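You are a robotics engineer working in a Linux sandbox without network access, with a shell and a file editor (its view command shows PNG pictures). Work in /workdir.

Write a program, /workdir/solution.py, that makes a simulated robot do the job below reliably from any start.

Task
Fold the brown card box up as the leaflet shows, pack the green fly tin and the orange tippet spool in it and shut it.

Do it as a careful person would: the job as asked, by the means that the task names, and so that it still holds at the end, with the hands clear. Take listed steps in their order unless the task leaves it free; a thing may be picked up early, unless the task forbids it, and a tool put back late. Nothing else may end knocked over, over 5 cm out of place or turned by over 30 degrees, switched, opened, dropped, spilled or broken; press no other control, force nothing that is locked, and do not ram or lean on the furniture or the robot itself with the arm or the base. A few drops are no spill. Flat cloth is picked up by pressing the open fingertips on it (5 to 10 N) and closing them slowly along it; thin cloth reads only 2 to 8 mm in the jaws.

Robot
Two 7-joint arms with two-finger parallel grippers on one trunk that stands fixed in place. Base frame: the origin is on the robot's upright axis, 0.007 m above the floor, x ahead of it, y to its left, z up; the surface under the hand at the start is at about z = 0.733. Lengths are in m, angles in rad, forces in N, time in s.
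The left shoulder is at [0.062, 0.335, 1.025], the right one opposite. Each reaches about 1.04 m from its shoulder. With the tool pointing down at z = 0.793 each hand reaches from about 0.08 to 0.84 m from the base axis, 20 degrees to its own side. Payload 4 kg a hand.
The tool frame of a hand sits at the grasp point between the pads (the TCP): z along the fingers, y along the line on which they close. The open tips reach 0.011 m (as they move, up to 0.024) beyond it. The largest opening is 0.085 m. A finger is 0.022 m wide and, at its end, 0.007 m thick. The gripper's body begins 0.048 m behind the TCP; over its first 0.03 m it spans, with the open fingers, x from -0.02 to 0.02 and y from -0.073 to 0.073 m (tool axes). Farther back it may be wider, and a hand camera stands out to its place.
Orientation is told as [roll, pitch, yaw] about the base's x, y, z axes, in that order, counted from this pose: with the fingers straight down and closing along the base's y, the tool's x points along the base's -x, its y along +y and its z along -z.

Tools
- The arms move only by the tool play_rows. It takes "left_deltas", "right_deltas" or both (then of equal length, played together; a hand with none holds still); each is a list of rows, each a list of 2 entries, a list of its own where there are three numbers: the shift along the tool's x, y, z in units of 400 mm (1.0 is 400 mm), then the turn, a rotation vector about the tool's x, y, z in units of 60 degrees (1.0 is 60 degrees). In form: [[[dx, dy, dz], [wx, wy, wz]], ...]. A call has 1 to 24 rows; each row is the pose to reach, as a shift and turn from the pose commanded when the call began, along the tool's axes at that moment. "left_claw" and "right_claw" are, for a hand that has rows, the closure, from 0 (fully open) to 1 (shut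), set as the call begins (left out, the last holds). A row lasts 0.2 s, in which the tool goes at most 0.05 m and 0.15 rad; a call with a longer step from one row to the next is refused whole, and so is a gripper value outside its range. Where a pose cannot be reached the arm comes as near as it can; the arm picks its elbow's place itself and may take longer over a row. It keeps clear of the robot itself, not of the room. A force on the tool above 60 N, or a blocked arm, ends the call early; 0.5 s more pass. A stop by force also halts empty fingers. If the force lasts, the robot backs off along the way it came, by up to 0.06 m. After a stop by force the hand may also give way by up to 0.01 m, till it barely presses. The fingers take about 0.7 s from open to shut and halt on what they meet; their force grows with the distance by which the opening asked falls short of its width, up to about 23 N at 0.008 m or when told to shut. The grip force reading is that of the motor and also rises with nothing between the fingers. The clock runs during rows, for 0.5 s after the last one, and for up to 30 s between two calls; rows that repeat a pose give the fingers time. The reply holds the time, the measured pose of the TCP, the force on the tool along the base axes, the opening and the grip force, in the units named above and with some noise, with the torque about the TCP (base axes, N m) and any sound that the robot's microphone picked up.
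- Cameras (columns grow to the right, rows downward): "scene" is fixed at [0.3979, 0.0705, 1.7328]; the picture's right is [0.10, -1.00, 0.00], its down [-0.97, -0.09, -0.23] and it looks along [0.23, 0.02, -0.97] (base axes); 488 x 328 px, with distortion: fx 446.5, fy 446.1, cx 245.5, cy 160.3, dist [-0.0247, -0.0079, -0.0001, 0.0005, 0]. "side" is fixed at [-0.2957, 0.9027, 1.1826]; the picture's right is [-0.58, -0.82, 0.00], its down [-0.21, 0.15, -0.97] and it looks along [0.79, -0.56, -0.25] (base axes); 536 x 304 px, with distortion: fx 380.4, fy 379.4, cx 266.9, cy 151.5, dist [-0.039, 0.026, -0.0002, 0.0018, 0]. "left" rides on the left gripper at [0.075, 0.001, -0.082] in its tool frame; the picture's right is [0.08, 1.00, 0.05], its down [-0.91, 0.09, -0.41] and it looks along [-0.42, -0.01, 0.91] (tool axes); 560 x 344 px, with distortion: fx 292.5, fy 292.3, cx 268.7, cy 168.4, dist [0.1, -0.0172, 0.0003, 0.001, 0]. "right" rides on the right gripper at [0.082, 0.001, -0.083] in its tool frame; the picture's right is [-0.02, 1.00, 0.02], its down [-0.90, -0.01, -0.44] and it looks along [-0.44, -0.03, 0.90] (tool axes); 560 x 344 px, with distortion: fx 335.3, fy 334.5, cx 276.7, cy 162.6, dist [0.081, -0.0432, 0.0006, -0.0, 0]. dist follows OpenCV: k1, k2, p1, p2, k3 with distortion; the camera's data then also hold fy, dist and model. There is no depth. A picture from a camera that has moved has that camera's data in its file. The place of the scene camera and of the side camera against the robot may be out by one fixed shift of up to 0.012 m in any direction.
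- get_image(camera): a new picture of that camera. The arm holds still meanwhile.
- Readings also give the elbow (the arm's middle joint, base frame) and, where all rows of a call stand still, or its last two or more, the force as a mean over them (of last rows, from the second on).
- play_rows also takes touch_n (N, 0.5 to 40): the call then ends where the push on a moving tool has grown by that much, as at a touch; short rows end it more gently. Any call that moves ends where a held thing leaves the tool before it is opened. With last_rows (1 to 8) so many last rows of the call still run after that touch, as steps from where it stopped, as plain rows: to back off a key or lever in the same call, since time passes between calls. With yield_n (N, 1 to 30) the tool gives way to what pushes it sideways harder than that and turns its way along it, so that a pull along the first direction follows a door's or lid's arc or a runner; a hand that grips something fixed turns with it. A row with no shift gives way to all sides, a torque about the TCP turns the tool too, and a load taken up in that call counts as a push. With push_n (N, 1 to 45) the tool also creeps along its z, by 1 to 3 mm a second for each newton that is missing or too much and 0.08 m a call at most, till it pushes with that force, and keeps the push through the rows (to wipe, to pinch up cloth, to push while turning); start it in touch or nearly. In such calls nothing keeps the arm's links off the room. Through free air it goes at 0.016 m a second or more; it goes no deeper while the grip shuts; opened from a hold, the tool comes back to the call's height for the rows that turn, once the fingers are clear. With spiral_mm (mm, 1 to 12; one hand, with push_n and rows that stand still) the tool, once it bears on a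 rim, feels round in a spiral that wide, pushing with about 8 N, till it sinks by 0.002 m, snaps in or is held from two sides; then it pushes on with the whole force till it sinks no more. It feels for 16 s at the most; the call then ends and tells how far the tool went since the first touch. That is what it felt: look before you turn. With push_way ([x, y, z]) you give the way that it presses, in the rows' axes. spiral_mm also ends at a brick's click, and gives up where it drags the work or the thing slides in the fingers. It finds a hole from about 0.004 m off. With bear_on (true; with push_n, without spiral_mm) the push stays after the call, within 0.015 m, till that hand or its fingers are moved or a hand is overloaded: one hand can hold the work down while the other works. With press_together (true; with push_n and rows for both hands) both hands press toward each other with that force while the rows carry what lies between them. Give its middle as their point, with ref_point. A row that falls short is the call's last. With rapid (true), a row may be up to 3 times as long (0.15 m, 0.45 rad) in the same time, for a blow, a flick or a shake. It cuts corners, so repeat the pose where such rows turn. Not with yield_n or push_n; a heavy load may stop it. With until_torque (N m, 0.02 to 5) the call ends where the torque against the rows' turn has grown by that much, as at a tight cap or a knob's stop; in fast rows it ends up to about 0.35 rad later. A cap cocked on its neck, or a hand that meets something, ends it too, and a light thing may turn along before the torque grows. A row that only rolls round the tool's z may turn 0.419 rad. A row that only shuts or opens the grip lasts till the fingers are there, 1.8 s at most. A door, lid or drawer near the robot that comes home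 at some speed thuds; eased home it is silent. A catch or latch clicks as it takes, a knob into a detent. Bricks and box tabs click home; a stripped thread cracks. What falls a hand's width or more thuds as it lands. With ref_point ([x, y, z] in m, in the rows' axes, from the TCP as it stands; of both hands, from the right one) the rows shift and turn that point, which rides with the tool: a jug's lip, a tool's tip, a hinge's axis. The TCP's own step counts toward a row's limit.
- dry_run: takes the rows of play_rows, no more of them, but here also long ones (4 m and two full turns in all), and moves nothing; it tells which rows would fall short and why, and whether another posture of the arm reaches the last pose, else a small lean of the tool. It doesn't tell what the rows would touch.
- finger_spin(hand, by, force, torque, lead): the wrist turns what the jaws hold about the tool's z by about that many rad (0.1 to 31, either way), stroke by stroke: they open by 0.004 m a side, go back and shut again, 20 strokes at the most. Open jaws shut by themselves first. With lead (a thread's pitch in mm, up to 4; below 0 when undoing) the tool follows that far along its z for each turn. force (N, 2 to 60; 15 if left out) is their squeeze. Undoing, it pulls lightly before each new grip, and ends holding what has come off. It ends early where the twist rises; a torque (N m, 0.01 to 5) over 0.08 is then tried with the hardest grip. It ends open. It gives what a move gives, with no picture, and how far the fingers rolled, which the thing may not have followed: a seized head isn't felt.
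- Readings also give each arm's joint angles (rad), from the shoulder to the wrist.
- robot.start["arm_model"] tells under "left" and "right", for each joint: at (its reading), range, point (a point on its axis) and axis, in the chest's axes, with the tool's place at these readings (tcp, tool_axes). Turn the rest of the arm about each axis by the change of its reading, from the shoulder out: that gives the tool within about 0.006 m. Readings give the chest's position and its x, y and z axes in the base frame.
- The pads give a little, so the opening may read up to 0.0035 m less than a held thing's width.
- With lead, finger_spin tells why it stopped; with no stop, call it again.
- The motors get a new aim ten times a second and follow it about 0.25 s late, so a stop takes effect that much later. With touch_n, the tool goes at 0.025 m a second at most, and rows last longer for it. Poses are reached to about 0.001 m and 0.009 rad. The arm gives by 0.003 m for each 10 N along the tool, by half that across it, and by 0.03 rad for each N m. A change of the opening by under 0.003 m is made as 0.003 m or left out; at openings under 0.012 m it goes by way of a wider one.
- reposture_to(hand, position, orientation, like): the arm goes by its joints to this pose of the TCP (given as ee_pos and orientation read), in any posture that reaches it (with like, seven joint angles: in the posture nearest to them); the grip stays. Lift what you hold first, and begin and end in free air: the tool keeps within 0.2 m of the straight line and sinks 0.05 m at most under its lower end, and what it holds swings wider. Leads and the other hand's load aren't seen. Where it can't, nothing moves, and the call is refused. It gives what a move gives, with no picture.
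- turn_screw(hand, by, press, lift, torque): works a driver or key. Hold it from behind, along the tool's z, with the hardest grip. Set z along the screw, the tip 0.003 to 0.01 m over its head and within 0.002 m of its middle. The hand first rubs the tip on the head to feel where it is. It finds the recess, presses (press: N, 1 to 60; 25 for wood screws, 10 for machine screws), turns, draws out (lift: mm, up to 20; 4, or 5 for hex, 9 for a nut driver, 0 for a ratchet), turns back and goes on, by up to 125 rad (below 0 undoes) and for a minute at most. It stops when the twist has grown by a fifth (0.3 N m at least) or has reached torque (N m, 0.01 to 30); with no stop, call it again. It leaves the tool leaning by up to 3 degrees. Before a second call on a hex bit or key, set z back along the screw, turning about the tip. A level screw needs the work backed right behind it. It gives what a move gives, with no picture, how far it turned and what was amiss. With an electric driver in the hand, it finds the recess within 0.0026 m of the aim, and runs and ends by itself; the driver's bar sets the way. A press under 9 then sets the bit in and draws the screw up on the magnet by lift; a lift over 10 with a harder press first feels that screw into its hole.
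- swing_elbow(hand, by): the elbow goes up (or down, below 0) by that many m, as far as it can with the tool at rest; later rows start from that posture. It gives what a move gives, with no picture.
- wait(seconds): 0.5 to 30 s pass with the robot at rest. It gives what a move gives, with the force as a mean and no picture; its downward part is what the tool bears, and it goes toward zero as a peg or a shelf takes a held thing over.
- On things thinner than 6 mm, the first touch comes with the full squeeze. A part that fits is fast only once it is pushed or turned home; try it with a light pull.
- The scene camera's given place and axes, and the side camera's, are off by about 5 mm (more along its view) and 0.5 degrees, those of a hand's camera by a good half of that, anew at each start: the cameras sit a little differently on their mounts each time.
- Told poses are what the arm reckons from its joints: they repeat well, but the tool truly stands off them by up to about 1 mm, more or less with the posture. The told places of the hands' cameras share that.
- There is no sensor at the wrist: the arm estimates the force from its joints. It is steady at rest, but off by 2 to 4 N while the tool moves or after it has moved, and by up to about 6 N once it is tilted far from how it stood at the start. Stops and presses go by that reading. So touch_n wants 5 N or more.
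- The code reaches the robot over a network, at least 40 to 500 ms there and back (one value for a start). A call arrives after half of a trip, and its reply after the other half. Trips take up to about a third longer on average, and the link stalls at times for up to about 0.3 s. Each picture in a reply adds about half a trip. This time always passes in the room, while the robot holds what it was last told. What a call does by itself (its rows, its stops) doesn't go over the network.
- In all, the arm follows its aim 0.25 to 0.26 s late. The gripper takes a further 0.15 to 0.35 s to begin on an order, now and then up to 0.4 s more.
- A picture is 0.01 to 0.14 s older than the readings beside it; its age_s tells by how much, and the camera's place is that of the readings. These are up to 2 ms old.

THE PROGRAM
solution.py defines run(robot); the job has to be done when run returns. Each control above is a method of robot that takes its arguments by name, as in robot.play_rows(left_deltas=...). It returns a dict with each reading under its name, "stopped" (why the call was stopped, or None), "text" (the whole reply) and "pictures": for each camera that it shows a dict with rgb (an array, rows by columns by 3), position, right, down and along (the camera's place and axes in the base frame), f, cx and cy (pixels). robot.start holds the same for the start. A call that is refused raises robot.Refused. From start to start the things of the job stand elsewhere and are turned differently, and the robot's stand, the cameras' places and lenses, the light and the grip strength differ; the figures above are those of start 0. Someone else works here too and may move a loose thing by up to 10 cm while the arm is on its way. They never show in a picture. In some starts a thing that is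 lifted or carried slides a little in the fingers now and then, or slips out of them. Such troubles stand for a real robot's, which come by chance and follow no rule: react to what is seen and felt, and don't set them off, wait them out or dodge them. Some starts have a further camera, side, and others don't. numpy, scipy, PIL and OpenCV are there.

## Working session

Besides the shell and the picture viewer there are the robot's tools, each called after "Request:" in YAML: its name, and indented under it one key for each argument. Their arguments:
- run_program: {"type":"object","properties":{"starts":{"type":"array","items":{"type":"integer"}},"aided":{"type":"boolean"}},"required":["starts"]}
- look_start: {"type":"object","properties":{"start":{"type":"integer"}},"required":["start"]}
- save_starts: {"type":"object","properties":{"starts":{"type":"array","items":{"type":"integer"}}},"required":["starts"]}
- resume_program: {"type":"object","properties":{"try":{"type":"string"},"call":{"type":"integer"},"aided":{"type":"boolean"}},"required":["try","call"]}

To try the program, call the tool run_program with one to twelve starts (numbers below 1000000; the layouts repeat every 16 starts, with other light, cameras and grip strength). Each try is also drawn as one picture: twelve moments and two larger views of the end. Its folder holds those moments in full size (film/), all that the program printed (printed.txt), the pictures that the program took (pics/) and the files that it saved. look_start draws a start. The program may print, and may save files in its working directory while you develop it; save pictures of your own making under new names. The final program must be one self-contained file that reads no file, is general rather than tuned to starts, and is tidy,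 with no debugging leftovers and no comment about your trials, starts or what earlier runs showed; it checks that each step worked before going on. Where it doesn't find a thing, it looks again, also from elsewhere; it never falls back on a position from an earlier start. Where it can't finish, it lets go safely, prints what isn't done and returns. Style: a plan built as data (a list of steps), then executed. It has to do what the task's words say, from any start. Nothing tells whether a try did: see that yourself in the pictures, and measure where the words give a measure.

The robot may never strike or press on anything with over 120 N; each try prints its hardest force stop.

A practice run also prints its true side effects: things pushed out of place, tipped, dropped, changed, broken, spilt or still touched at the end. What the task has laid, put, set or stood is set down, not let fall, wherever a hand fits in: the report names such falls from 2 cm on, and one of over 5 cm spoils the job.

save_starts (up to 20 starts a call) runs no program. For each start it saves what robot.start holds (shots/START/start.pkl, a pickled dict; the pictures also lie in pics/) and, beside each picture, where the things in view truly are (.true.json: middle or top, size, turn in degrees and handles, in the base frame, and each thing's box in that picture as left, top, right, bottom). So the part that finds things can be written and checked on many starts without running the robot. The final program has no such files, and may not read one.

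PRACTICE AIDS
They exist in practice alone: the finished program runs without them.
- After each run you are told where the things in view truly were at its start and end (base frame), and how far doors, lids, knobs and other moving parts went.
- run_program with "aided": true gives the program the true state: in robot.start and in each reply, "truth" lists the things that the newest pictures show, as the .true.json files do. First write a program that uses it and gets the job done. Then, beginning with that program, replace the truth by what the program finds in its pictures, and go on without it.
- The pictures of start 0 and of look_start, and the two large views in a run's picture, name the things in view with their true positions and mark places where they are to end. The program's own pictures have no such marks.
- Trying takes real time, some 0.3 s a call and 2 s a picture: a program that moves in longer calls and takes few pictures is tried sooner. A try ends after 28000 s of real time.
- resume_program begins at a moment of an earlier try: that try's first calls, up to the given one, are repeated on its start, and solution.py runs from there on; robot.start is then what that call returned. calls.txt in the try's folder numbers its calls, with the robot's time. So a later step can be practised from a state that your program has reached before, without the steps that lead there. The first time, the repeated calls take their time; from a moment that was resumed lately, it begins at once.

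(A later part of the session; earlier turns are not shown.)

```bash
cd /workdir && cat s2/c_box.py s2/d_see.py
```

```text
# ---------------------------------------------------------------- the box

Panel = namedtuple("Panel", "parent hinge out outline")
CARD = 3.0
SIDES = {"far": -1, "near": 1}


def blank_panels():
    """The flat blank: each panel's parent, a point of its crease, its way out from there and its outline."""
    def across(parent, start, end, width, end_width):
        outline = [(width, start), (end_width, end), (-end_width, end), (-width, start)]
        return Panel(parent, vec(0, start, 0), vec(0, np.sign(end), 0), outline)

    panels = {
        "floor": across(None, -64, 64, 91.5, 91.5),
        "front wall": across("floor", -64, -119.3, 90, 90),
        "wall top": across("front wall", -119.3, -126.2, 89, 88.5),
        "inner wall": across("wall top", -126.2, -178.5, 88.5, 86),
        "back wall": across("floor", 64, 119.2, 90, 90),
        "lid": across("back wall", 119.2, 237.3, 87.5, 87.5),
        "flap": across("lid", 237.3, 283.5, 81, 70),
    }
    ear = [(92.5, 60.6), (144.6, 60.6), (144.6, 104), (134, 120), (92.5, 120)]
    wing = [(87, 123), (98, 129), (119, 148), (133, 178), (133, 212), (87, 230)]
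    wall = [(91.5, -60.6), (146.8, -60.6), (146.8, 60.6), (91.5, 60.6)]
    for name, side in SIDES.items():
        out = vec(side, 0, 0)
        panels[name + " side"] = Panel("floor", 91.5 * out, out, np.multiply(wall, (side, 1)))
        panels[name + " wing"] = Panel("lid", 87 * out, out, np.multiply(wing, (side, 1)))
        for end_name, end in (("front", -1), ("back", 1)):
            panels[f"{name} {end_name} ear"] = Panel(
                name + " side", vec(0, 60.6 * end, 0), vec(0, end, 0), np.multiply(ear, (side, end)))
    return panels


PANELS = blank_panels()


def panel_solids():
    """Each panel's bounding planes, and rows of (panel, point, edge normal, face normal) along all rims."""
    planes, rims = [], []
    for index, panel in enumerate(PANELS.values()):
        corners = np.array([vec(x, y, 0) for x, y in panel.outline])
        bounds = [vec(0, 0, 1, CARD), vec(0, 0, -1, 0)]
        for a, b in zip(corners, np.roll(corners, -1, axis=0)):
            normal = unit(np.cross(b - a, UP))
            normal *= np.sign(normal @ (a - corners.mean(0)))
            bounds.append(vec(*normal, normal @ a))
            count = int(np.linalg.norm(b - a) / 5)
            for point in np.linspace(a, b, 2 * count + 1)[1::2]:
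                rims += [vec(index, *point, *normal, *-UP), vec(index, *(point + CARD * UP), *normal, *UP)]
        planes.append(bounds + bounds[-1:] * (8 - len(bounds)))
    return np.array(planes), np.array(rims)


PLANES, RIMS = panel_solids()
RIM_PANEL = RIMS[:, 0].astype(int)


def family(name):
    """A panel and all that hang from it."""
    return [name] + [kin for child, panel in PANELS.items() if panel.parent == name for kin in family(child)]


class Box:
    """The box at one place with its creases at given angles; the frame lies under the floor's middle."""

    def __init__(self, frame, angles):
        self.frame, self.angles = frame, {**dict.fromkeys(PANELS, 0.0), **angles}
        placed = {None: (frame.axes, 1000 * frame.origin)}
        for name, panel in PANELS.items():
            turn, shift = placed[panel.parent]
            x, y, _ = panel.out * np.radians(self.angles[name])
            folded = turn @ rotation([y, -x, 0])
            placed[name] = folded, shift + (turn - folded) @ (panel.hinge + CARD / 2 * UP)
        self.turns, self.shifts = map(np.array, zip(*(placed[name] for name in PANELS)))

    def folded(self, angles):
        return Box(self.frame, {**self.angles, **angles})

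    def turned(self, rims, column):
        return np.einsum("nij,nj->ni", self.turns[RIM_PANEL[rims]], RIMS[rims, column:column + 3])

    def points(self, rims):
        return (self.turned(rims, 1) + self.shifts[RIM_PANEL[rims]]) / 1000

    def first_hit(self, eye, rays):
        """How far each ray from the eye goes before it meets card."""
        normals = np.einsum("pij,pkj->kpi", self.turns, PLANES[..., :3])
        gaps = PLANES[..., 3].T / 1000 + (normals * (self.shifts / 1000 - eye)).sum(-1)
        slopes = normals @ rays.T + 1e-12
        reach = gaps[..., None] / slopes
        enter = np.where(slopes < 0, reach, 0).max(0)
        leave = np.where(slopes > 0, reach, np.inf).min(0)
        return np.where(enter < leave, enter, np.inf).min(0)

    def contour(self, eye, names=PANELS):
        """The rim points seen as outlines from the eye, their outward ways, and which have no card behind."""
        rims = np.flatnonzero(np.array([name in names for name in PANELS])[RIM_PANEL])
        sight, edge, face = self.points(rims) - eye, self.turned(rims, 4), self.turned(rims, 7)
        on_edge, on_face = (sight * edge).sum(1), (sight * face).sum(1)
        keep = on_edge * on_face < 0
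        outward = unit((edge * np.abs(on_face)[:, None] + face * np.abs(on_edge)[:, None])[keep])
        beyond = self.first_hit(eye, unit(sight[keep] + 0.0035 * outward)) - np.linalg.norm(sight[keep], axis=1)
        seen = beyond > 0.012
        return rims[keep][seen], outward[seen], np.isinf(beyond[seen])


# ---------------------------------------------------------------- seeing

CELL = 0.003
MAP_CORNER = vec(0.1, -0.9)
MAP_SHAPE = (350, 600)


def cells_to_places(cells, height):
    flat = MAP_CORNER + CELL * np.asarray(cells, float)
    return np.concatenate([flat, np.full(flat.shape[:-1] + (1,), height)], axis=-1)


def sample(image, pixels):
    """The image at a table of pixel places; NaN outside it."""
    return cv2.remap(image, pixels.astype(np.float32), None, cv2.INTER_LINEAR, borderValue=(np.nan,) * 4)


class View:
    """A picture with its camera; `fix` corrects that camera's place (mm), turn (degrees) and zoom (%)."""

    def __init__(self, camera, picture, fix, robot_balls):
        self.camera, self.fix = camera, fix
        self.told_place = np.array(picture["position"])
        self.told_axes = np.column_stack([picture[key] for key in ("right", "down", "along")])
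        self.told_focal = vec(picture["f"], picture.get("fy", picture["f"]))
        self.centre = vec(picture["cx"], picture["cy"])
        self.distortion = np.array(picture.get("dist", np.zeros(5)), float)
        colour = cv2.GaussianBlur(np.asarray(picture["rgb"], np.float32), (0, 0), 0.7)
        red, green, blue = np.moveaxis(np.log(colour + 8), 2, 0)
        self.tones = np.dstack([red - blue, green, green - red])
        self.tones[self.covered(robot_balls)] = np.nan

    def eye(self, fix=None):
        return self.told_place + self.told_axes @ (self.fix if fix is None else fix)[:3] / 1000

    def axes(self, fix=None):
        return self.told_axes @ rotation(np.radians((self.fix if fix is None else fix)[3:6]))

    def focal(self, fix=None):
        return self.told_focal * (1 + (self.fix if fix is None else fix)[6] / 100)

    def project(self, points, fix=None):
        local = (points - self.eye(fix)) @ self.axes(fix)
        x, y = np.moveaxis(local[..., :2] / np.maximum(local[..., 2:], 1e-4), -1, 0)
        k1, k2, p1, p2, k3 = self.distortion
        r2 = np.minimum(x * x + y * y, 1.5)
        scale = 1 + r2 * (k1 + r2 * (k2 + r2 * k3)) + np.clip(2 * (p1 * y + p2 * x), -0.1, 0.1)
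        return np.stack([x * scale + p2 * r2, y * scale + p1 * r2], -1) * self.focal(fix) + self.centre

    def cast(self, pixels, height):
        """Where the pixels' rays meet the level plane at this height."""
        flat = ((np.asarray(pixels, float) - self.centre) / self.focal()).reshape(-1, 1, 2)
        flat = cv2.undistortPoints(flat, np.eye(3), self.distortion)[:, 0]
        rays = np.c_[flat, np.ones(len(flat))] @ self.axes().T
        return self.eye() + rays * (height - self.eye()[2]) / rays[:, 2:]

    def covered(self, balls):
        """The pixels behind the robot, which is given as rows of (centre, radius)."""
        mask = np.zeros(self.tones.shape[:2], np.uint8)
        sight = balls[:, :3] - self.eye()
        depths, distances = sight @ self.axes()[:, 2], np.linalg.norm(sight, axis=1)
        for pixel, radius, depth, distance in zip(self.project(balls[:, :3]), balls[:, 3], depths, distances):
            if depth > max(2 * radius, 0.5 * distance):
                size = self.told_focal[0] * radius / depth * np.sqrt(distance / depth)
                cv2.circle(mask, (int(pixel[0]), int(pixel[1])), int(size) + 3, 1, -1)
        return mask > 0

    def from_above(self, image, height):
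        """The image laid out as a map of the level plane at this height."""
        return sample(image, self.project(cells_to_places(np.dstack(np.indices(MAP_SHAPE)), height)))

    def edges(self, box, reach, names=PANELS):
        """The box's outline points in view, and how like an edge the picture is up to `reach` pixels off them."""
        rims, outward, clear = box.contour(self.eye(), names)
        points = box.points(rims)
        pixels = self.project(points)
        normals = unit(self.project(points + 0.001 * outward) - pixels + 1e-9)
        if not len(rims):
            return rims, normals, clear, np.zeros((0, 2 * reach + 1))
        steps = np.arange(-reach - 1.5, reach + 2)[:, None]
        profile = sample(self.tones, pixels[:, None] + normals[:, None] * steps)
        drop = profile[:, :-3] - profile[:, 3:]
        strength = np.where(clear[:, None], drop[..., 0] / 0.16, np.abs(drop[..., 1]) / 0.2)
        known = np.isfinite(strength).all(1)
        return rims[known], normals[known], clear[known], strength[known]


def outline_score(box, views, names=PANELS):
    """Outline points that lie on an edge in the pictures count for the box, the others against it."""
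    return sum((np.clip(view.edges(box, 1, names)[3].mean(1), 0, 1) - 0.4).sum() for view in views)


def outline_share(box, views):
    """The share of the box's outline against the room that the pictures bear out."""
    found = [view.edges(box, 2) for view in views]
    hits = np.concatenate([strength[clear].max(1) > 0.5 for _, _, clear, strength in found])
    return hits.sum() / max(len(hits), 60)


def sweep_panel(box, views, name, low, high):
    """The box with this panel at the angle that fits the pictures best."""
    names = family(name)
    choices = [box.folded({name: angle}) for angle in np.arange(low, high + 1, 2.5)]
    return max(choices, key=lambda choice: outline_score(choice, views, names)
               - 0.02 * abs(choice.angles[name] - box.angles[name]))


def search_table(box, view, turns):
    """Slides the box's outline over the whole table, at each of these turns, to where it fits best."""
    height, half = box.frame.origin[2], 115
    warmth = view.from_above(view.tones[..., 0], height)
    card = np.clip((warmth - np.nanpercentile(warmth[100:230, 130:470], 30)) / 0.35, 0, 1)
    card = np.pad(np.nan_to_num(card, nan=0.5), half, constant_values=0.5).astype(np.float32)
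    best, found = -np.inf, box
    for turn in turns:
        choice = Box(box.frame.moved(vec(0, 0, 0), turn), box.angles)
        rays = choice.points(slice(None)) - view.eye()
        shadow = view.eye() + rays * (height - view.eye()[2]) / rays[:, 2:]
        cells = np.round((shadow - box.frame.origin)[:, 1::-1] / CELL + half).astype(np.int32)
        shape = np.zeros((2 * half + 1,) * 2, np.float32)
        for index in range(len(PANELS)):
            cv2.fillConvexPoly(shape, cv2.convexHull(cells[RIM_PANEL == index]), 1)
        scores = cv2.matchTemplate(card, shape - cv2.blur(shape, (15, 15)), cv2.TM_CCORR)
        if scores.max() > best:
            best, cell = scores.max(), np.unravel_index(scores.argmax(), scores.shape)
            found = Box(Frame(cells_to_places(cell, height), choice.frame.heading), box.angles)
    return found


def matched_edges(box, view, reach):
    """Outline points with their normals, the pixels of the edges found near them, and their weights."""
    rims, normals, clear, strength = view.edges(box, reach)
    offsets = np.arange(-reach, reach + 1)
    best = offsets[(np.minimum(strength, 1 + 0.3 * strength) * (1 - 0.3 * (offsets / reach) ** 2)).argmax(1)]
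    peak = np.clip(strength, 1e-3, None) ** 2 * (np.abs(offsets - best[:, None]) <= 2)
    pixels = view.project(box.points(rims)) + normals * (peak @ offsets / peak.sum(1))[:, None]
    return rims, normals, pixels, np.where(clear, 1.0, 0.15) * (peak.max(1) > 0.25) * (np.abs(best) < reach)


def fit_box(box, views, slack, height_slack=0.0, reaches=(12, 8, 5, 4, 4)):
    """Fits the box's outline to the pictures; `slack` names the creases and cameras that may give, and how far."""
    spreads = {"place": vec(10, 10, height_slack, 3), **{key: np.atleast_1d(value) for key, value in slack.items()}}
    ends = np.cumsum([len(spread) for spread in spreads.values()])

    def unpack(state):
        change = {key: part * spreads[key] for key, part in zip(spreads, np.split(state, ends[:-1]))}
        angles = {name: box.angles[name] + change.get(name, [0])[0] for name in PANELS}
        fixes = [view.fix + change.get(view.camera, 0) for view in views]
        return Box(box.frame.moved(change["place"][:3], change["place"][3]), angles), fixes

    def misses(state, matches):
        guess, fixes = unpack(state)
        return np.concatenate([((view.project(guess.points(rims), fix) - pixels) * normals).sum(1)
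                               for view, fix, (rims, normals, pixels, _) in zip(views, fixes, matches)])

    total, steps = np.zeros(ends[-1]), np.eye(ends[-1])
    for reach in reaches:
        matches = [matched_edges(box, view, reach) for view in views]
        miss, state = misses(0 * total, matches), 0 * total
        slopes = np.column_stack([(misses(0.01 * step, matches) - miss) / 0.01 for step in steps])
        for scale in np.geomspace(reach, 0.2 * reach, 6):
            weight = np.concatenate([match[3] for match in matches]) / (1 + ((miss + slopes @ state) / scale) ** 2)
            weighted = 0.3 * slopes.T * weight
            state = -np.linalg.solve(weighted @ slopes + steps, weighted @ miss + total)
        total += state
        box, fixes = unpack(state)
        for view, fix in zip(views, fixes):
            view.fix[:] = fix
    return box
```

```bash
cd /workdir && cat s2/e_table.py s2/f_hands.py
```

```text
# ---------------------------------------------------------------- the table and the things on it

Kind = namedtuple("Kind", "hue length width round")
Sighting = namedtuple("Sighting", "middle way length width")
THINGS = {"tin": Kind(1, 80, 50, False), "spool": Kind(-1, 53, 53, True)}
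THING_HEIGHT = 16.0


def footprint(view, blob, kind, level):
    """The thing that has this blob as its picture when it stands on that level, if shape and size fit."""
    top, foot = (1000 * view.cast(blob, level + height / 1000)[:, :2].astype(np.float32)
                 for height in (THING_HEIGHT, 2))
    area, shape = (cv2.contourArea(top), top) if kind.round else cv2.intersectConvexConvex(
        cv2.convexHull(top), cv2.convexHull(foot))
    if area < 1000:
        return None
    middle, sides, angle = cv2.minAreaRect(shape)
    length, width = max(sides), min(sides)
    angle += 90 * (sides[0] < sides[1])
    full = np.pi * cv2.minEnclosingCircle(shape)[1] ** 2 if kind.round else length * width
    if area < 0.84 * full or abs(length - kind.length) > 13 or abs(width - kind.width) > 10:
        return None
    return Sighting(vec(*np.divide(middle, 1000), level), vec(cos(angle), sin(angle), 0), length, width)


def find_thing(view, name, level):
    """The blob of the thing's colour, shape and size that stays so over the most colour thresholds."""
    kind, found = THINGS[name], []
    hue = np.nan_to_num(kind.hue * view.tones[..., 2], nan=-1)
    for threshold in np.arange(0.2 if kind.round else -0.1, 0.6, 0.02):
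        mask = (hue > threshold).astype(np.uint8)
        if kind.round:
            mask = cv2.medianBlur(mask, 5)
        for blob in cv2.findContours(mask, cv2.RETR_LIST, cv2.CHAIN_APPROX_SIMPLE)[0]:
            if len(blob) > 10 and cv2.contourArea(blob, oriented=True) < -10:
                found.append(footprint(view, cv2.convexHull(blob)[:, 0], kind, level))
    found = [sighting for sighting in found if sighting]
    groups = [[other for other in found if np.linalg.norm(other.middle - one.middle) < 0.008] for one in found]
    group = max(groups, key=len, default=[])
    return group[len(group) // 2] if len(group) > 2 else None


def radius_of(sighting):
    return np.hypot(sighting.length, 1.6 * (sighting.length - sighting.width)) / 2


def table_edge(view, height):
    """A frame on the line where the grey table top ends toward the robot."""
    warmth = view.from_above(view.tones[..., 0], height)
    step = np.clip(np.nan_to_num(np.roll(warmth, 2, 0) - np.roll(warmth, -2, 0)), -0.15, 0.15)
    step = np.pad(step, ((200, 200), (0, 0)))
    middle = MAP_SHAPE[1] // 2
    rows, columns, slants = np.arange(30, 190), np.arange(-170, 171), np.arange(-35, 35, 0.5)
    scores = np.array([step[200 + rows[:, None] - np.round(columns * tan(slant)).astype(int), middle + columns].sum(1)
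                       for slant in slants])
    slant, row = np.unravel_index(scores.argmax(), scores.shape)
    return Frame(cells_to_places((rows[row], middle), height), 90 + slants[slant])


def clutter(view, box, edge, sightings):
    """Places on the table where anything shows but the plain top, the box and the things to pack."""
    height = box.frame.origin[2]
    tones = cv2.GaussianBlur(view.from_above(view.tones, height), (0, 0), 0.8)
    contrast = np.nan_to_num(np.linalg.norm(np.dstack(np.gradient(tones, axis=(0, 1))), axis=2))
    _, labels, stats, _ = cv2.connectedComponentsWithStats((contrast > 0.022).astype(np.uint8))
    marked = (labels > 0) & (stats[labels, cv2.CC_STAT_AREA] > 100)
    places = cells_to_places(2 * np.argwhere(marked[::2, ::2]), height)
    places = places[edge.local(places)[:, 0] < -20]
    keep = blank_distance(box.frame.local(places)) > 14
    for sighting in sightings:
        keep &= np.linalg.norm(places - sighting.middle, axis=1) > 0.0005 * sighting.length + 0.03
    return places[keep]


def distance_table():
    """Distances from the flat blank in mm, over a grid of 2 mm around its floor's middle."""
    free = np.ones((501, 501), np.uint8)
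    for panel in PANELS.values():
        cv2.fillConvexPoly(free, np.round(np.fliplr(panel.outline) / 2 + 250).astype(np.int32), 0)
    return 2 * cv2.distanceTransform(free, cv2.DIST_L2, 5)


DISTANCES = distance_table()


def blank_distance(points):
    cells = np.clip(np.round(points[..., :2] / 2 + 250).astype(int), 0, 500)
    return DISTANCES[cells[..., 0], cells[..., 1]]


def hands_for(frame):
    """Which hand works at which end of the box."""
    return dict(zip((FRONT, BACK), ("left", "right") if frame.axes[1, 1] < 0 else ("right", "left")))


def drag_path(start, goal, detour, count=12):
    """Frames from start to goal, bowed toward the robot by `detour` (m)."""
    turn = (goal.heading - start.heading + 180) % 360 - 180
    return [Frame(start.origin + share * (goal.origin - start.origin) - vec(detour * sin(180 * share), 0, 0),
                  start.heading + share * turn) for share in np.linspace(0, 1, count + 1)]


def in_the_way(sighting, path, margin=40):
    """Whether the blank would push the thing on this path, or end too near it for the fingers."""
    gaps = [blank_distance(frame.local(sighting.middle)) - radius_of(sighting) for frame in path]
    return gaps[-1] < margin or min(gaps) < min(gaps[0] - 3, 10)


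FARTHEST_WRISTS = {FRONT: [(-130, -180, 0), (-25, 85, 0)], BACK: [(-133, 130, 0), (-146, 320, 0)]}


def work_path(frame, edge, obstacles, sightings, shoulders):
    """The way to the best place for folding: on the table, in easy reach and with room for the hands."""
    def room(place):
        return blank_distance(place.local(obstacles)).min(initial=100)

    def place_cost(path):
        goal, clear = path[-1], room(path[-1])
        stretch = max(np.linalg.norm((goal.place(FARTHEST_WRISTS[end]) - shoulders[hand])[:, :2], axis=1).max()
                      for end, hand in hands_for(goal).items()) * 1000
        overhang = edge.local(goal.place([(145, -60, 0), (145, 60, 0), (135, 230, 0)]))[:, 0].max()
        excess = vec(stretch - 670, stretch - 708, overhang, overhang - 45, 70 - clear, 38 - clear)
        return (np.maximum(excess, 0) @ vec(0.7, 10, 1, 10, 0.7, 10) + 25 * sum(in_the_way(one, path) for one in sightings)
                + 100 * np.linalg.norm(goal.origin - frame.origin) + 0.5 * abs(goal.heading % 180 - 90))

    def path_cost(path):
        clear = [room(place) for place in path]
        return place_cost(path) + 20 * max(min(clear[0], 20) - min(clear), 0)

    along = edge.heading + 180 * (frame.axes[1, 1] < 0)
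    goals = [Frame(edge.place((-inset, side, 0)), along + turn)
             for inset in range(100, 180, 10) for side in range(-160, 200, 15) for turn in range(-15, 16, 3)]
    goals.sort(key=lambda goal: place_cost([goal]))
    return min((drag_path(frame, goal, detour) for goal in goals[:150] for detour in (0, 0.02, 0.04)), key=path_cost)


# ---------------------------------------------------------------- the hands, in the box's frame

Leg = namedtuple("Leg", "tip attitude speed")


def leaning(end, lean, sideways=0.0):
    """A hand that closes across the box, its body and camera toward its own end."""
    return axes_from(vec(-tan(sideways), -end * tan(lean), -1), vec(0, end, 0))


def lengthwise(end, lean):
    """A hand that closes along the box, leaning toward its own end, its camera away from the robot."""
    return axes_from(leaning(end, lean)[:, 2], vec(-1, 0, 0))


def corner(attitude, way):
    """From the middle of the shut fingertips to their outermost corner or edge along `way`."""
    x, y = attitude[:, 0], attitude[:, 1]
    return 11 * x * np.sign(round(x @ way, 3)) + 7.5 * y * np.sign(round(y @ way, 3))


def low_corner(attitude, out, opening):
    """From the middle of the fingertips to the low corner that pushes against `out`; a pad's, if open."""
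    if not opening:
        return corner(attitude, -UP - 0.05 * out)
    x, y = attitude[:, 0], attitude[:, 1]
    return 11 * x * np.sign(round(-x[2], 3)) + opening / 2 * y * np.sign(y @ out)


def midway(end, y, z, lean, speed=60, ahead=11, attitude=leaning):
    """A leg in the box's middle plane for the point `ahead` of the fingertips' middle, seen from their end."""
    return Leg(vec(0, y + end * ahead * cos(lean), z - ahead * sin(lean)), attitude(end, lean), speed)


class Hands:
    """Moves the middles of the fingertips along legs that are given in a frame on the table."""

    def __init__(self, robot, frame):
        self.arms, self.frame = Arms(robot), frame
        self.held_at = None

    def hand(self, end):
        return hands_for(self.frame)[end]

    def pose(self, end, tip, attitude):
        tool = axes_from(self.frame.axes @ attitude[:, 2], self.frame.axes @ attitude[:, 0])
        return self.frame.place(tip) - tool[:, 2] * tip_reach(self.arms.opening[self.hand(end)]) / 1000, tool

    def stance(self, end, position, tool):
        reach = tip_reach(self.arms.opening[self.hand(end)]) / 1000
        local = self.frame.axes.T @ tool
        return self.frame.local(position + tool[:, 2] * reach), axes_from(local[:, 2], local[:, 0])

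    def tip(self, end):
        return self.stance(end, *self.arms.pose(self.hand(end)))[0]

    def aimed(self, end):
        return self.stance(end, *self.arms.aim[self.hand(end)])

    def force(self, end):
        return self.frame.axes.T @ self.arms.force(self.hand(end))

    def width(self, end):
        return self.arms.width(self.hand(end))

    def shifted(self, end, shift, speed):
        tip, attitude = self.aimed(end)
        return Leg(tip + shift, attitude, speed)

    def over(self, end, tip, attitude, height=90):
        """Legs up, across and down to a place."""
        here, now = self.aimed(end)
        up = [Leg(vec(*here[:2], height), now, 200)] if here[2] < height - 5 else []
        return up + [Leg(vec(*tip[:2], max(height, tip[2])), attitude, 240), Leg(tip, attitude, 160)]

    def move(self, legs, openings=None, **options):
        """Moves one or both hands along their legs, at the legs' speeds in mm/s."""
        openings = {self.hand(end): opening for end, opening in (openings or {}).items()}
        self.arms.opening.update(openings)
        rows = {}
        for end in legs:
            poses = [self.arms.aim[self.hand(end)]]
            for tip, attitude, speed in legs[end]:
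                poses += between(poses[-1], self.pose(end, tip, attitude), min(0.048, speed * 0.0002))
            rows[self.hand(end)] = poses[1:]
        self.arms.play(rows, openings, **options)

    def go(self, end, *legs, opening=None, **options):
        self.move({end: legs}, None if opening is None else {end: opening}, **options)

    def grip(self, end, opening):
        hand = self.hand(end)
        self.arms.opening[hand] = opening
        self.arms.play({hand: [self.arms.aim[hand]]}, {hand: opening})

    def bear(self, wanted, tries=3):
        """Shifts the hands' aims until they feel these forces (NaN: any)."""
        for _ in range(tries):
            excess = {end: np.nan_to_num(self.force(end) - force) for end, force in wanted.items()}
            if max(np.abs(force).max() for force in excess.values()) < 2.0:
                return
            self.move({end: [self.shifted(end, np.clip(force * [0.65, 0.75, 0.5], -9, 9), 25)] * 2
                       for end, force in excess.items()})

    def pressing(self, end, spot, lean=25, depth=11):
        """Legs that press shut fingers on card that lies flat."""
        attitude = leaning(end, lean)
        tip = vec(*spot[:2], CARD) - corner(attitude, -UP)
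        return self.over(end, tip + 8 * UP, attitude) + [Leg(tip - depth * UP, attitude, 30)]

    def hold(self, end, spot, lean=25):
        """Holds the box down at this spot."""
        self.go(end, *self.pressing(end, spot, lean), opening=0)
        if self.force(end)[2] < 6 or self.tip(end)[2] > 12:
            raise Hitch("the holding fingers are not on flat card")
        self.held_at = self.tip(end)
        self.bear({end: vec(np.nan, np.nan, 32)}, 1)

    def follow(self, end):
        """Shifts the frame by as much as the card has slid with the holding fingers."""
        self.frame = self.frame.moved((self.tip(end) - self.held_at) * [1, 1, 0])

    def letting_go(self, end):
        """Legs that take the load off a pressing hand without dragging the card."""
        return [Leg(self.tip(end) + lift * UP, self.aimed(end)[1], 60) for lift in (1, 10)]

    def hook(self, end, hinge, out, length, attitude, opening, angle):
        """Lifts a flat panel by pressing a fingertip on its cut edge and carrying that round the crease."""
        edge = hinge + out * length - low_corner(attitude, out, opening)
        self.go(end, *self.over(end, edge - 12 * out + 12 * UP, attitude, 75),
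                Leg(edge - 12 * out - 1.5 * UP, attitude, 25), opening=opening)
        edge[2] = min(self.tip(end)[2] - CARD - 0.2, edge[2])
        self.go(end, Leg(edge - 12 * out + 7 * UP, attitude, 60), Leg(edge + 6 * out + 7 * UP, attitude, 60),
                Leg(edge + 6 * out, attitude, 20))
        self.go(end, Leg(edge - 4 * out, attitude, 25))
        unstrained = Leg(*self.aimed(-end), 10)
        self.bear({end: np.where(out == 0, np.nan, 13 * out), -end: np.where(out == 0, np.nan, -10 * out)})
        base = self.aimed(end)[0]
        arc = [Leg(base + length * (out * (cos(a) - 1) + UP * (sin(a) - 0.003 * max(a - 40, 0))), attitude, 40)
               for a in range(5, angle + 1, 5)]
        self.go(end, *arc[:4])
        self.go(end, *arc[4:8])
        self.move({end: arc[8:], -end: [unstrained]})
        self.follow(-end)

    def crease(self, end, hinge, out, length, attitude, opening, angle, dwell):
        """Pushes a raised panel on to this angle and keeps it there while the crease sets."""
        contact = low_corner(attitude, out, opening) if opening else corner(attitude, -out - 0.05 * UP)
        radius, half = length - 14, CARD / 2
        arc = [Leg(hinge + out * (radius * cos(a) + half * sin(a)) + UP * (half + radius * sin(a) - half * cos(a))
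                   - contact, attitude, 70) for a in np.linspace(85, angle, 8)]
        self.go(end, *arc[:1] * 4, *arc, opening=opening)
        push = UP * cos(angle) - out * sin(angle)
        for _ in range(2):
            self.follow(-end)
            lag = (arc[-1].tip - self.tip(end)) @ push
            self.go(end, self.shifted(end, push * np.clip(1.6 * lag, -10, 10), 40))
        self.arms.wait(dwell)
        self.go(end, *[leg._replace(speed=130) for leg in arc[::-2]],
                Leg(hinge + out * 25 + UP * (length + 14) - contact, attitude, 130))
```

```bash
cd /workdir && cat s2/g_job.py
```

```text
# ---------------------------------------------------------------- the job

TABLE_GUESS = 0.74
HAND_CAMERA_SLACK = vec(2, 2, 2, 0.25, 0.25, 0.25, 1)
CAMERA_SLACK = {"left": HAND_CAMERA_SLACK, "right": HAND_CAMERA_SLACK, "scene": vec(8, 8, 10, 0.6, 0.6, 0.6, 1)}


def on_back(angle, along, off=-CARD / 2):
    """(y, z) of a point so far along the straight back wall and lid at this angle, and so far off their middle."""
    return 64 + along * cos(angle) - off * sin(angle), CARD / 2 + along * sin(angle) + off * cos(angle)


class Job(Hands):
    """What is known of the box and the things, and the ways to look at them and work on them."""

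    def __init__(self, robot):
        super().__init__(robot, Frame(vec(0.5, 0, TABLE_GUESS), -90))
        self.robot = robot
        self.fixes = {camera: np.zeros(7) for camera in CAMERA_SLACK}
        self.angles = dict.fromkeys(PANELS, 0.0)
        self.seen, self.edge, self.obstacles, self.work_place = {}, None, None, None
        self.attempt = 0

    # Looking

    def view(self, camera):
        picture = self.robot.get_image(camera=camera)["pictures"][camera]
        return View(camera, picture, self.fixes[camera], self.arms.balls())

    def adopt(self, box):
        self.frame, self.angles = box.frame, box.angles

    def clear_view(self):
        """Takes both arms out to the sides, high over the table."""
        for hand, side in HANDS.items():
            place = vec(0.45 - 0.06 * self.attempt, side * (0.48 + 0.05 * self.attempt), self.frame.origin[2] + 0.3)
            self.arms.reposture(hand, (place, axes_from(vec(0, -0.1 * side, -1), vec(0, side, 0))))
        return self.view("scene")

    def stand_back(self, back_at):
        """Lifts both hands to where their cameras see the box from its two ends."""
        legs = {}
        for end, tip in ((FRONT, vec(0, -100, 120)), (BACK, vec(0, *back_at))):
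            rise = Leg(vec(*self.tip(end)[:2], max(self.tip(end)[2] + 10, tip[2] - 20)), self.aimed(end)[1], 200)
            legs[end] = [*self.letting_go(end), rise, Leg(tip, leaning(end, 10), 240)]
        self.move(legs, {FRONT: 0, BACK: 0})

    def look(self, changed=(), back_at=(100, 120)):
        """Finds the box anew, with the angles of the changed panels."""
        self.stand_back(back_at)
        views = [self.view(hand) for hand in HANDS]
        self.adopt(track(Box(self.frame, self.angles), views, changed))
        return views

    def folded(self, limits, back_at=(100, 120)):
        """Whether these panels stand within these angles."""
        self.angles.update({name: np.mean(span) for name, span in limits.items()})
        self.look(limits, back_at)
        return all(low <= self.angles[name] <= high for name, (low, high) in limits.items())

    def survey(self):
        """Finds the blank, feels the table's height and sets the cameras right against the blank's outline."""
        scene = self.clear_view()
        box = fit_box(search_table(Box(self.frame, {}), scene, range(0, 360, 3)), [scene], {})
        if outline_share(box, [scene]) < 0.6:
            raise Hitch("the blank is not in sight")
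        middle = box.frame.place((0, 50, 0))
        middle[0] = min(middle[0], 0.56)
        self.frame = Frame(middle, 90 * np.sign(box.frame.axes[1, 1]))

        def views_from(near, apart, height, turn, lean):
            ways = {end: vec(sin(turn), end * cos(turn), 0) for end in (FRONT, BACK)}
            self.move({end: self.over(end, vec(near, end * apart, height), axes_from(-UP - way * tan(lean), way))
                       for end, way in ways.items()}, {FRONT: 0, BACK: 0})
            return [self.view(hand) for hand in HANDS]

        views = views_from(80, 130, 150, 80, 0) + views_from(0, 180, 150, 20, -12) + views_from(0, 130, 130, -15, 12)
        box = fit_box(box, views, {}, 10, (40, 30, 20, 12, 8, 5))
        self.go(BACK, *self.pressing(BACK, self.frame.local(box.frame.place((0, 30, 0))), depth=10))
        if self.force(BACK)[2] < 5:
            raise Hitch("the table is not where it was seen")
        height = self.frame.place(self.tip(BACK) - PRESSED_TIP_HEIGHT * UP)[2]
        self.go(BACK, *self.letting_go(BACK))
        box = Box(Frame(vec(*box.frame.origin[:2], height), box.frame.heading), {})
        self.adopt(fit_box(box, views + [scene], CAMERA_SLACK, 0, (16, 12, 8, 6, 5, 4, 4)))
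        self.edge = table_edge(scene, height)
        self.seen = {name: find_thing(scene, name, height) for name in THINGS}
        self.obstacles = clutter(scene, Box(self.frame, {}), self.edge, self.sightings())
        self.surveyed = outline_share(Box(self.frame, {}), views) > 0.7

    def blank_found(self):
        return self.surveyed

    def sightings(self):
        return [sighting for sighting in self.seen.values() if sighting]

    # Making room

    def draw_blank(self):
        """Sets aside what is in the way, and slides the blank under both hands to the place for folding."""
        shoulders = {hand: model.points[1] for hand, model in self.arms.model.items()}
        path = work_path(self.frame, self.edge, self.obstacles, self.sightings(), shoulders)
        self.work_place = path[-1]
        for name, sighting in self.seen.items():
            if sighting and in_the_way(sighting, path):
                self.set_aside(name, path)
        self.frame = self.work_place
        spots = {FRONT: (0, -40, 0), BACK: (-35, 145, 0)}
        tracks = {end: [self.frame.local(frame.place(spot)) for frame in path] for end, spot in spots.items()}
        self.move({end: self.pressing(end, track[0]) for end, track in tracks.items()}, {FRONT: 0, BACK: 0})
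        self.move({end: [self.shifted(end, spot - track[0], 60) for spot in track] for end, track in tracks.items()})

    def blank_placed(self):
        self.look(back_at=(180, 120))
        ends = [(0, -180, 0), (0, 280, 0)]
        return np.abs(self.work_place.local(self.frame.place(ends)) - ends).max() < 15

    def set_aside(self, name, path):
        """Puts a thing down at the nearest free spot in easy reach that the blank's path leaves alone."""
        end = self.pick(name)
        sighting, shoulder = self.seen[name], self.arms.model[self.hand(end)].points[1]
        others = np.array([*self.obstacles, *(other.middle for other in self.sightings() if other is not sighting)])

        def cost(spot):
            gaps = [1000 * np.linalg.norm(others - point, axis=1).min() - radius_of(sighting)
                    for point in np.linspace(sighting.middle, spot, 6)]
            excess = vec(70 - gaps[-1], min(gaps[0], 45) - min(gaps), self.edge.local(spot)[0] + 70,
                         1000 * np.linalg.norm((spot - shoulder)[:2]) - 680)
            return (1000 * np.linalg.norm(spot - sighting.middle) + 10 * np.maximum(excess, 0).sum()
                    + 1000 * in_the_way(sighting._replace(middle=spot), path, 60))

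        steps = np.arange(-0.24, 0.25, 0.02)
        spot = min((sighting.middle + vec(x, y, 0) for x in steps for y in steps), key=cost)
        self.carry(end, self.shifted(end, self.frame.local(spot) - self.frame.local(sighting.middle), 120))
        self.set_down(end, name, 0)

    # Folding

    def fold_side(self, name):
        out = PANELS[name].out
        hinge, attitude = PANELS[name].hinge + vec(0, 12, 0), leaning(BACK, 20, 3.8 * out[0])
        self.hold(FRONT, -45 * out)
        self.hook(BACK, hinge, out, 55.3, attitude, 72, 60)
        self.crease(BACK, hinge, out, 55.3, attitude, 30, 145 + 3 * self.attempt, 7 + 8 * self.attempt)

    def fold_ear(self, name):
        """Sweeps the ear round with one finger, then pinches it against its side while the crease sets."""
        end, side = int(PANELS[name].out[1]), PANELS[PANELS[name].parent].out[0]
        gap = 23 - 4 * self.attempt

        def leg(inward, outward, opening, height=26, sideways=0):
            """Places the inner finger's pad so far in from the side and out from the ear's crease."""
            tip = vec(side * (91.5 - inward + opening / 2), end * (71.6 + outward), height)
            return Leg(tip, leaning(end, 12, side * sideways), 70 if height < 50 else 150)

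        self.go(end, Leg(vec(side * 60, end * 130, 100), leaning(end, 12), 240), opening=52)
        self.hold(-end, (0, -end * 25))
        sweep = [leg(u, v, 52) for u, v in [(-14, 42), (5, 37), (19, 22), (24, 2), (28, -12), (34, -22), (36, -35)]]
        self.go(end, *self.over(end, *leg(-36, 44, 52, sideways=-4)[:2], 85), *sweep[:2])
        self.go(end, *sweep[2:4])
        self.go(end, *sweep[4:])
        self.go(end, leg(gap - 2.5, -35, gap), opening=gap)
        self.arms.wait(6)
        self.go(end, *[leg(gap - 2.5, -35, gap)] * 2, leg(34, -33, 38), leg(32, -10, 38), leg(26, 10, 38),
                leg(22, 14, 38, 85), opening=38)

    def raise_front(self):
        """Lifts the inner wall's edge, grips that wall and carries the front wall up by it."""
        def leg(y, z, lean, ahead=0, speed=60):
            return midway(FRONT, y, z, lean, speed, ahead, lengthwise)

        def carried(wall, lean):
            return leg(-64 - 58.6 * cos(wall) - 24 * sin(lean), 1.5 + 58.6 * sin(wall) + 24 * cos(lean), lean, 0, 50)

        self.go(FRONT, leg(-160, 110, 4, 0, 200), opening=60)
        self.hold(BACK, (0, -5))
        self.hook(FRONT, vec(0, -122, 0), vec(0, -1, 0), 56.5, lengthwise(FRONT, 4), 60, 50)
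        self.go(FRONT, leg(-186, self.aimed(FRONT)[0][2], 4, -30))
        self.follow(BACK)
        self.go(FRONT, leg(-192, 30, 40, -30, 100), leg(-186, 7, 40, -30), leg(-166, 7, 40, -30))
        self.go(FRONT, *[leg(-158, 16, 40, -13)] * 4, opening=26)
        self.go(FRONT, carried(4, 42))
        self.grip_card(FRONT)
        for wall, lean in [(20, 32), (40, 22), (60, 12), (85, 4)]:
            self.go(FRONT, carried(wall, lean))
        self.arms.wait(4)
        self.go(FRONT, carried(58, 10))
        self.grip(FRONT, 46)
        self.go(FRONT, leg(-112, 125, 10, 0, 150))

    def grip_card(self, end):
        self.grip(end, 0)
        if not 1.2 < self.width(end) < 9:
            raise Hitch("the card is not between the fingers")

    def roll_front(self):
        """Rolls the inner wall over the ears, draws its tabs to the slots and presses them home."""
        self.go(FRONT, midway(FRONT, -190, 120, 25, 240))
        self.hold(BACK, (0, 52))
        self.go(FRONT, midway(FRONT, -180, 60, 30, 150), midway(FRONT, -145, 60, 30, 100))
        self.arms.clicks = 0
        for y, z, lean in [(-105, 74, 30), (-80, 84, 30), (-56, 82, 28), (-36, 74, 22)]:
            self.go(FRONT, midway(FRONT, y, z, lean, 50))
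        for y, z, lean in [(-36, 68, 15), (-42, 62, 12), (-44, 54, 10), (-44, 44, 6), (-42, 34, 3), (-43, 25, 0)]:
            self.go(FRONT, midway(FRONT, y, z, lean, 50, -11))
        self.bear({BACK: vec(np.nan, np.nan, 40)}, 1)
        for y, z in [(-39, 12), (-36, 5), (-46, 5)]:
            self.go(FRONT, midway(FRONT, y, z, -2, 40, -11))
        for y, z, lean in [(-54, 6, -3), (-60, 7, -5), (-66, 9, -8), (-70, 11, -8), (-73, 12, -8)]:
            self.move({FRONT: [midway(FRONT, y, z, lean, 40, -11)] * 2, BACK: [self.shifted(BACK, vec(0, 2, 0), 20)]})
        self.move({FRONT: [midway(FRONT, -55, 11, -8, 40, -11), midway(FRONT, -45, 12, -2, 40, -11)],
                   BACK: [self.shifted(BACK, vec(0, -10, 5), 15)]})
        self.go(FRONT, midway(FRONT, -40, 40, 0, 80, -11), midway(FRONT, -45, 72, 5, 80, -11))
        self.follow(BACK)
        for x in (0, -48, 48):
            if x == 0 or self.arms.clicks < 2:
                above = Leg(vec(x, -50, 70), leaning(FRONT, 5), 100)
                self.go(FRONT, above, Leg(vec(x, -50, 43), above.attitude, 15))
                self.arms.wait(2)
                self.go(FRONT, above)

    def fold_wing(self, name):
        out = PANELS[name].out
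        hinge, attitude = PANELS[name].hinge + vec(0, 198, 0), leaning(BACK, 22)
        self.go(BACK, Leg(vec(140 * out[0], 240, 90), attitude, 240))
        self.hold(FRONT, (-25 * out[0], 170), 15)
        self.hook(BACK, hinge, out, 46, attitude, 0, 60)
        self.crease(BACK, hinge, out, 46, attitude, 0, 162 + 6 * self.attempt, 7 + 8 * self.attempt)

    def fold_flap(self):
        """Folds the flap only a little past square, so that it keeps the spring that holds the lid shut."""
        flap = PANELS["flap"]
        self.go(BACK, Leg(vec(0, 290, 100), leaning(BACK, 0), 240))
        self.hold(FRONT, (0, 145), 15)
        self.hook(BACK, flap.hinge, flap.out, 46.2, leaning(BACK, 0), 0, 60)
        self.crease(BACK, flap.hinge, flap.out, 46.2, leaning(BACK, 3), 0, 103, 0.5)

    def raise_back(self):
        """Lifts the lid by a wing, gets under it and pushes the back wall upright."""
        slant = self.angles["near wing"] - 92

        def at_wing(angle, off=20, speed=80):
            tip = vec(87 - off * tan(slant), *on_back(angle, 124 + 0.6 * (off - 20), off))
            return Leg(tip, leaning(BACK, 33 - 1.1 * angle, -slant), speed)

        self.hold(FRONT, (-40, 0))
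        if self.angles["back wall"] < 14:
            self.go(BACK, *self.over(BACK, *at_wing(0, 60)[:2]), at_wing(0), opening=26)
            self.grip_card(BACK)
            self.go(BACK, *[at_wing(angle) for angle in (10, 20, 30, 40, 50)])
            self.arms.wait(3)
            self.go(BACK, *[at_wing(angle) for angle in (40, 30, 21)])
            self.grip(BACK, 26)
            self.go(BACK, at_wing(20, 70, 150), midway(BACK, 285, 150, 30, 200))
        self.go(BACK, *self.over(BACK, *midway(BACK, 285, 30, 35)[:2], 140), midway(BACK, 221, 15, 35, 120), opening=0)
        push = [(12, 157, 35), (22, 157, 35), (35, 157, 35), (48, 157, 35), (60, 157, 35), (72, 157, 32),
                (84, 157, 30), (87, 145, 30), (91, 90, 30)]
        legs = [midway(BACK, *on_back(angle, along), lean, 70) for angle, along, lean in push]
        self.go(BACK, *legs)
        self.arms.wait(4)
        self.go(BACK, *[leg._replace(speed=130) for leg in legs[:1:-1]], midway(BACK, 265, 90, 25, 200))

    # Packing

    def reachable(self, end, tip, attitude):
        model, pose = self.arms.model[self.hand(end)], self.pose(end, tip, attitude)
        joints, miss = model.inverse(pose, model.posture(pose))
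        return miss < 0.001 and model.margin(joints) > 0.3

    def grasp_attitude(self, end, name):
        """Square to the thing's sides and as upright as the arm's reach allows."""
        sighting = self.seen[name]
        way = vec(0, end, 0) if THINGS[name].round else sighting.way @ self.frame.axes
        ways = sorted([way, -way], key=lambda way: -end * way[1]) + [vec(1, 0, 0)] * THINGS[name].round
        for lean in (0, 10, -10, 20, -20, 30):
            for way in ways:
                attitude = axes_from(-UP - way * tan(lean), way)
                if all(self.reachable(end, self.frame.local(sighting.middle) + z * UP, attitude) for z in (0, 60)):
                    return attitude
        raise Hitch(f"the {name} is out of reach")

    def pick(self, name):
        """Takes a thing with the hand on its side, after a close look, and lifts it a little."""
        level = self.frame.origin[2]
        sighting = self.seen[name] = self.seen[name] or find_thing(self.clear_view(), name, level)
        if not sighting:
            raise Hitch(f"the {name} is not in sight")
        end = BACK if self.frame.local(sighting.middle)[1] > 50 else FRONT
        travel = 200 if self.angles["back wall"] > 10 else 110
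        self.go(-end, *self.over(-end, vec(0, 50 - end * 230, travel), leaning(-end, 10), travel))
        for _ in range(4):
            attitude = self.grasp_attitude(end, name)
            self.go(end, *self.over(end, self.frame.local(sighting.middle) + 60 * UP, attitude, travel), opening=85)
            before, travel = sighting, 0
            sighting = self.seen[name] = find_thing(self.view(self.hand(end)), name, level)
            if not sighting:
                raise Hitch(f"the {name} is not where it was")
            if np.linalg.norm(sighting.middle - before.middle) < 0.006:
                break
        attitude, middle = self.grasp_attitude(end, name), self.frame.local(sighting.middle)
        tip = middle + UP * (2 - corner(attitude, -UP)[2]) - attitude[:, 2] * (tip_reach(sighting.width) - tip_reach(85))
        self.go(end, Leg(tip + 20 * UP, attitude, 80))
        self.go(end, Leg(tip, attitude, 25), touch_n=10)
        self.grip(end, 0)
        self.arms.opening[self.hand(end)] = self.width(end)
        if abs(self.width(end) - sighting.width) > 9:
            raise Hitch(f"the {name} is not in the fingers")
        self.carry(end, self.shifted(end, 10 * UP, 40))
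        return end

    def carry(self, end, *legs):
        self.go(end, *legs)
        if self.width(end) < self.arms.opening[self.hand(end)] - 8:
            raise Hitch("the thing has slipped out of the fingers")

    def set_down(self, end, name, level):
        tip, attitude = self.aimed(end)
        low = vec(*tip[:2], level + 1.5 - corner(attitude, -UP)[2])
        self.carry(end, Leg(low + 8 * UP, attitude, 70), Leg(low, attitude, 20))
        self.grip(end, self.width(end) + 9)
        self.seen[name] = self.seen[name]._replace(middle=self.frame.place(vec(*tip[:2], 0)))
        self.go(end, self.shifted(end, 25 * UP, 50), self.shifted(end, 85 * UP, 150))

    def pack(self, name, across):
        """Sets a thing down on the floor, so far from the box's middle plane."""
        end = self.pick(name)
        if self.aimed(end)[1][2, 2] > -cos(3):
            raise Hitch("leaning")
        (x, y, _), upright = self.aimed(end)[0], leaning(end, 0)
        if end == BACK:
            way = [(x, y, 40), (-160, max(y, 240), 115), (-160, 0, 115)]
        else:
            way = [(x, y, 40), (0.7 * x, 0.7 * y, 80)]
        self.carry(end, *[Leg(vec(*place), upright, 130) for place in way + [(across, 5, 80)]])
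        self.set_down(end, name, CARD)

    def nudge_tin(self):
        """Pushes the tin toward the far side, to leave room for the spool and the fingers."""
        x, y, _ = self.frame.local(self.seen["tin"].middle)
        upright = leaning(FRONT, 0)
        start, stop = vec(x + self.seen["tin"].width / 2 + 24, y, 7), vec(-9, y, 7)
        self.go(FRONT, *self.over(FRONT, start, upright), opening=0)
        self.go(FRONT, Leg(stop, upright, 25), Leg(stop, upright, 25), Leg(stop + vec(8, 0, 0), upright, 40))

    def lies_inside(self, name, low, high):
        views = self.look(back_at=(250, 200))
        self.go(FRONT, Leg(vec(0, 10, 110), leaning(FRONT, 0), 200), opening=85)
        self.seen[name] = find_thing(self.view(self.hand(FRONT)), name, self.frame.origin[2] + CARD / 1000)
        if not self.seen[name]:
            return False
        x, y, _ = self.frame.local(self.seen[name].middle)
        return low <= x <= high and abs(y - 3) < 25

    # Shutting

    def shut(self):
        """One hand tips the lid over and spans its back edge; the other tucks the flap in and presses it home."""
        def pushing(y, z, speed):
            return midway(BACK, y, z, 32, speed, 50, lengthwise)

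        def spanning(y, z, lean):
            return midway(BACK, y, z, lean, 40, -42.5, lengthwise)

        wall = self.angles["back wall"]
        behind = on_back(wall - 8, 157)
        self.move({FRONT: self.over(FRONT, *midway(FRONT, -76, 53, 33)[:2]) + [midway(FRONT, -65, 53, 33, 30)],
                   BACK: [pushing(260, 200, 200), pushing(260, behind[1], 200), pushing(*behind, 120)]},
                  {FRONT: 0, BACK: 85})
        self.go(BACK, *[pushing(*on_back(angle, 155), 90) for angle in np.linspace(wall, 84, 4)])
        for angle in (0, 20, 40, 55):
            along = 90 - angle / 4
            self.go(BACK, pushing(62 - along * sin(angle) + 1.5 * cos(angle),
                                  56.7 + along * cos(angle) + 1.5 * sin(angle), 60))
        self.go(BACK, spanning(74, 52, 32), spanning(66, 51, 32))
        self.go(FRONT, midway(FRONT, -100, 55, 33, 100), midway(FRONT, -105, 120, 20, 120),
                midway(FRONT, -74, 109, 15, 100))
        tuck = [((-68, 99), (66, 51, 32)), ((-60, 92), (65, 51, 32)), ((-52, 86), (64, 50, 32)),
                ((-44, 81), (63, 49, 32)), ((-44, 73), (63, 46, 31)), ((-46, 66), (63, 44, 28)),
                ((-53, 66), (63, 43, 24)), ((-60, 66), (64, 43, 21))]
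        for front, back in tuck:
            self.move({FRONT: [midway(FRONT, *front, 15, 30)], BACK: [spanning(*back)]})
        self.go(FRONT, midway(FRONT, -66, 68, 15), midway(FRONT, -66, 95, 15, 100), midway(FRONT, -35, 95, 25, 100))
        self.go(FRONT, midway(FRONT, -32, 68, 25, 25))
        self.arms.wait(8)
        self.go(BACK, spanning(75, 50, 24), spanning(190, 130, 25)._replace(speed=150))


def track(box, views, changed):
    return box


# ---------------------------------------------------------------- the plan

Step = namedtuple("Step", "goal action check")
EARS = [name for end in ("front", "back") for name in PANELS if name.endswith(end + " ear")]
PLAN = [
    Step("blank found", (Job.survey,), (Job.blank_found,)),
    Step("blank laid ready", (Job.draw_blank,), (Job.blank_placed,)),
    *[Step(name + " up", (Job.fold_side, name), (Job.folded, {name: (72, 102)})) for name in ("near side", "far side")],
    *[Step(name + " in", (Job.fold_ear, name), (Job.folded, {name: (66, 110)})) for name in EARS],
    Step("front wall up", (Job.raise_front,),
         (Job.folded, {"front wall": (22, 70), "wall top": (-25, 45), "inner wall": (-25, 45)})),
    Step("inner wall locked", (Job.roll_front,),
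         (Job.folded, {"front wall": (82, 98), "wall top": (60, 120), "inner wall": (60, 120)}, (200, 120))),
    *[Step(name + " up", (Job.fold_wing, name), (Job.folded, {name: (88, 110)}, (240, 120)))
      for name in ("far wing", "near wing")],
    Step("flap up", (Job.fold_flap,), (Job.folded, {"flap": (35, 80)}, (240, 120))),
    Step("back wall up", (Job.raise_back,), (Job.folded, {"back wall": (25, 65), "lid": (-20, 20)}, (250, 200))),
    Step("tin packed", (Job.pack, "tin", -26), (Job.lies_inside, "tin", -60, 10)),
    Step("tin moved up", (Job.nudge_tin,), (Job.lies_inside, "tin", -60, -40)),
    Step("spool packed", (Job.pack, "spool", 27), (Job.lies_inside, "spool", 0, 55)),
    Step("lid shut", (Job.shut,), (Job.folded, {"back wall": (82, 98), "lid": (85, 97), "flap": (70, 110)})),
]
```

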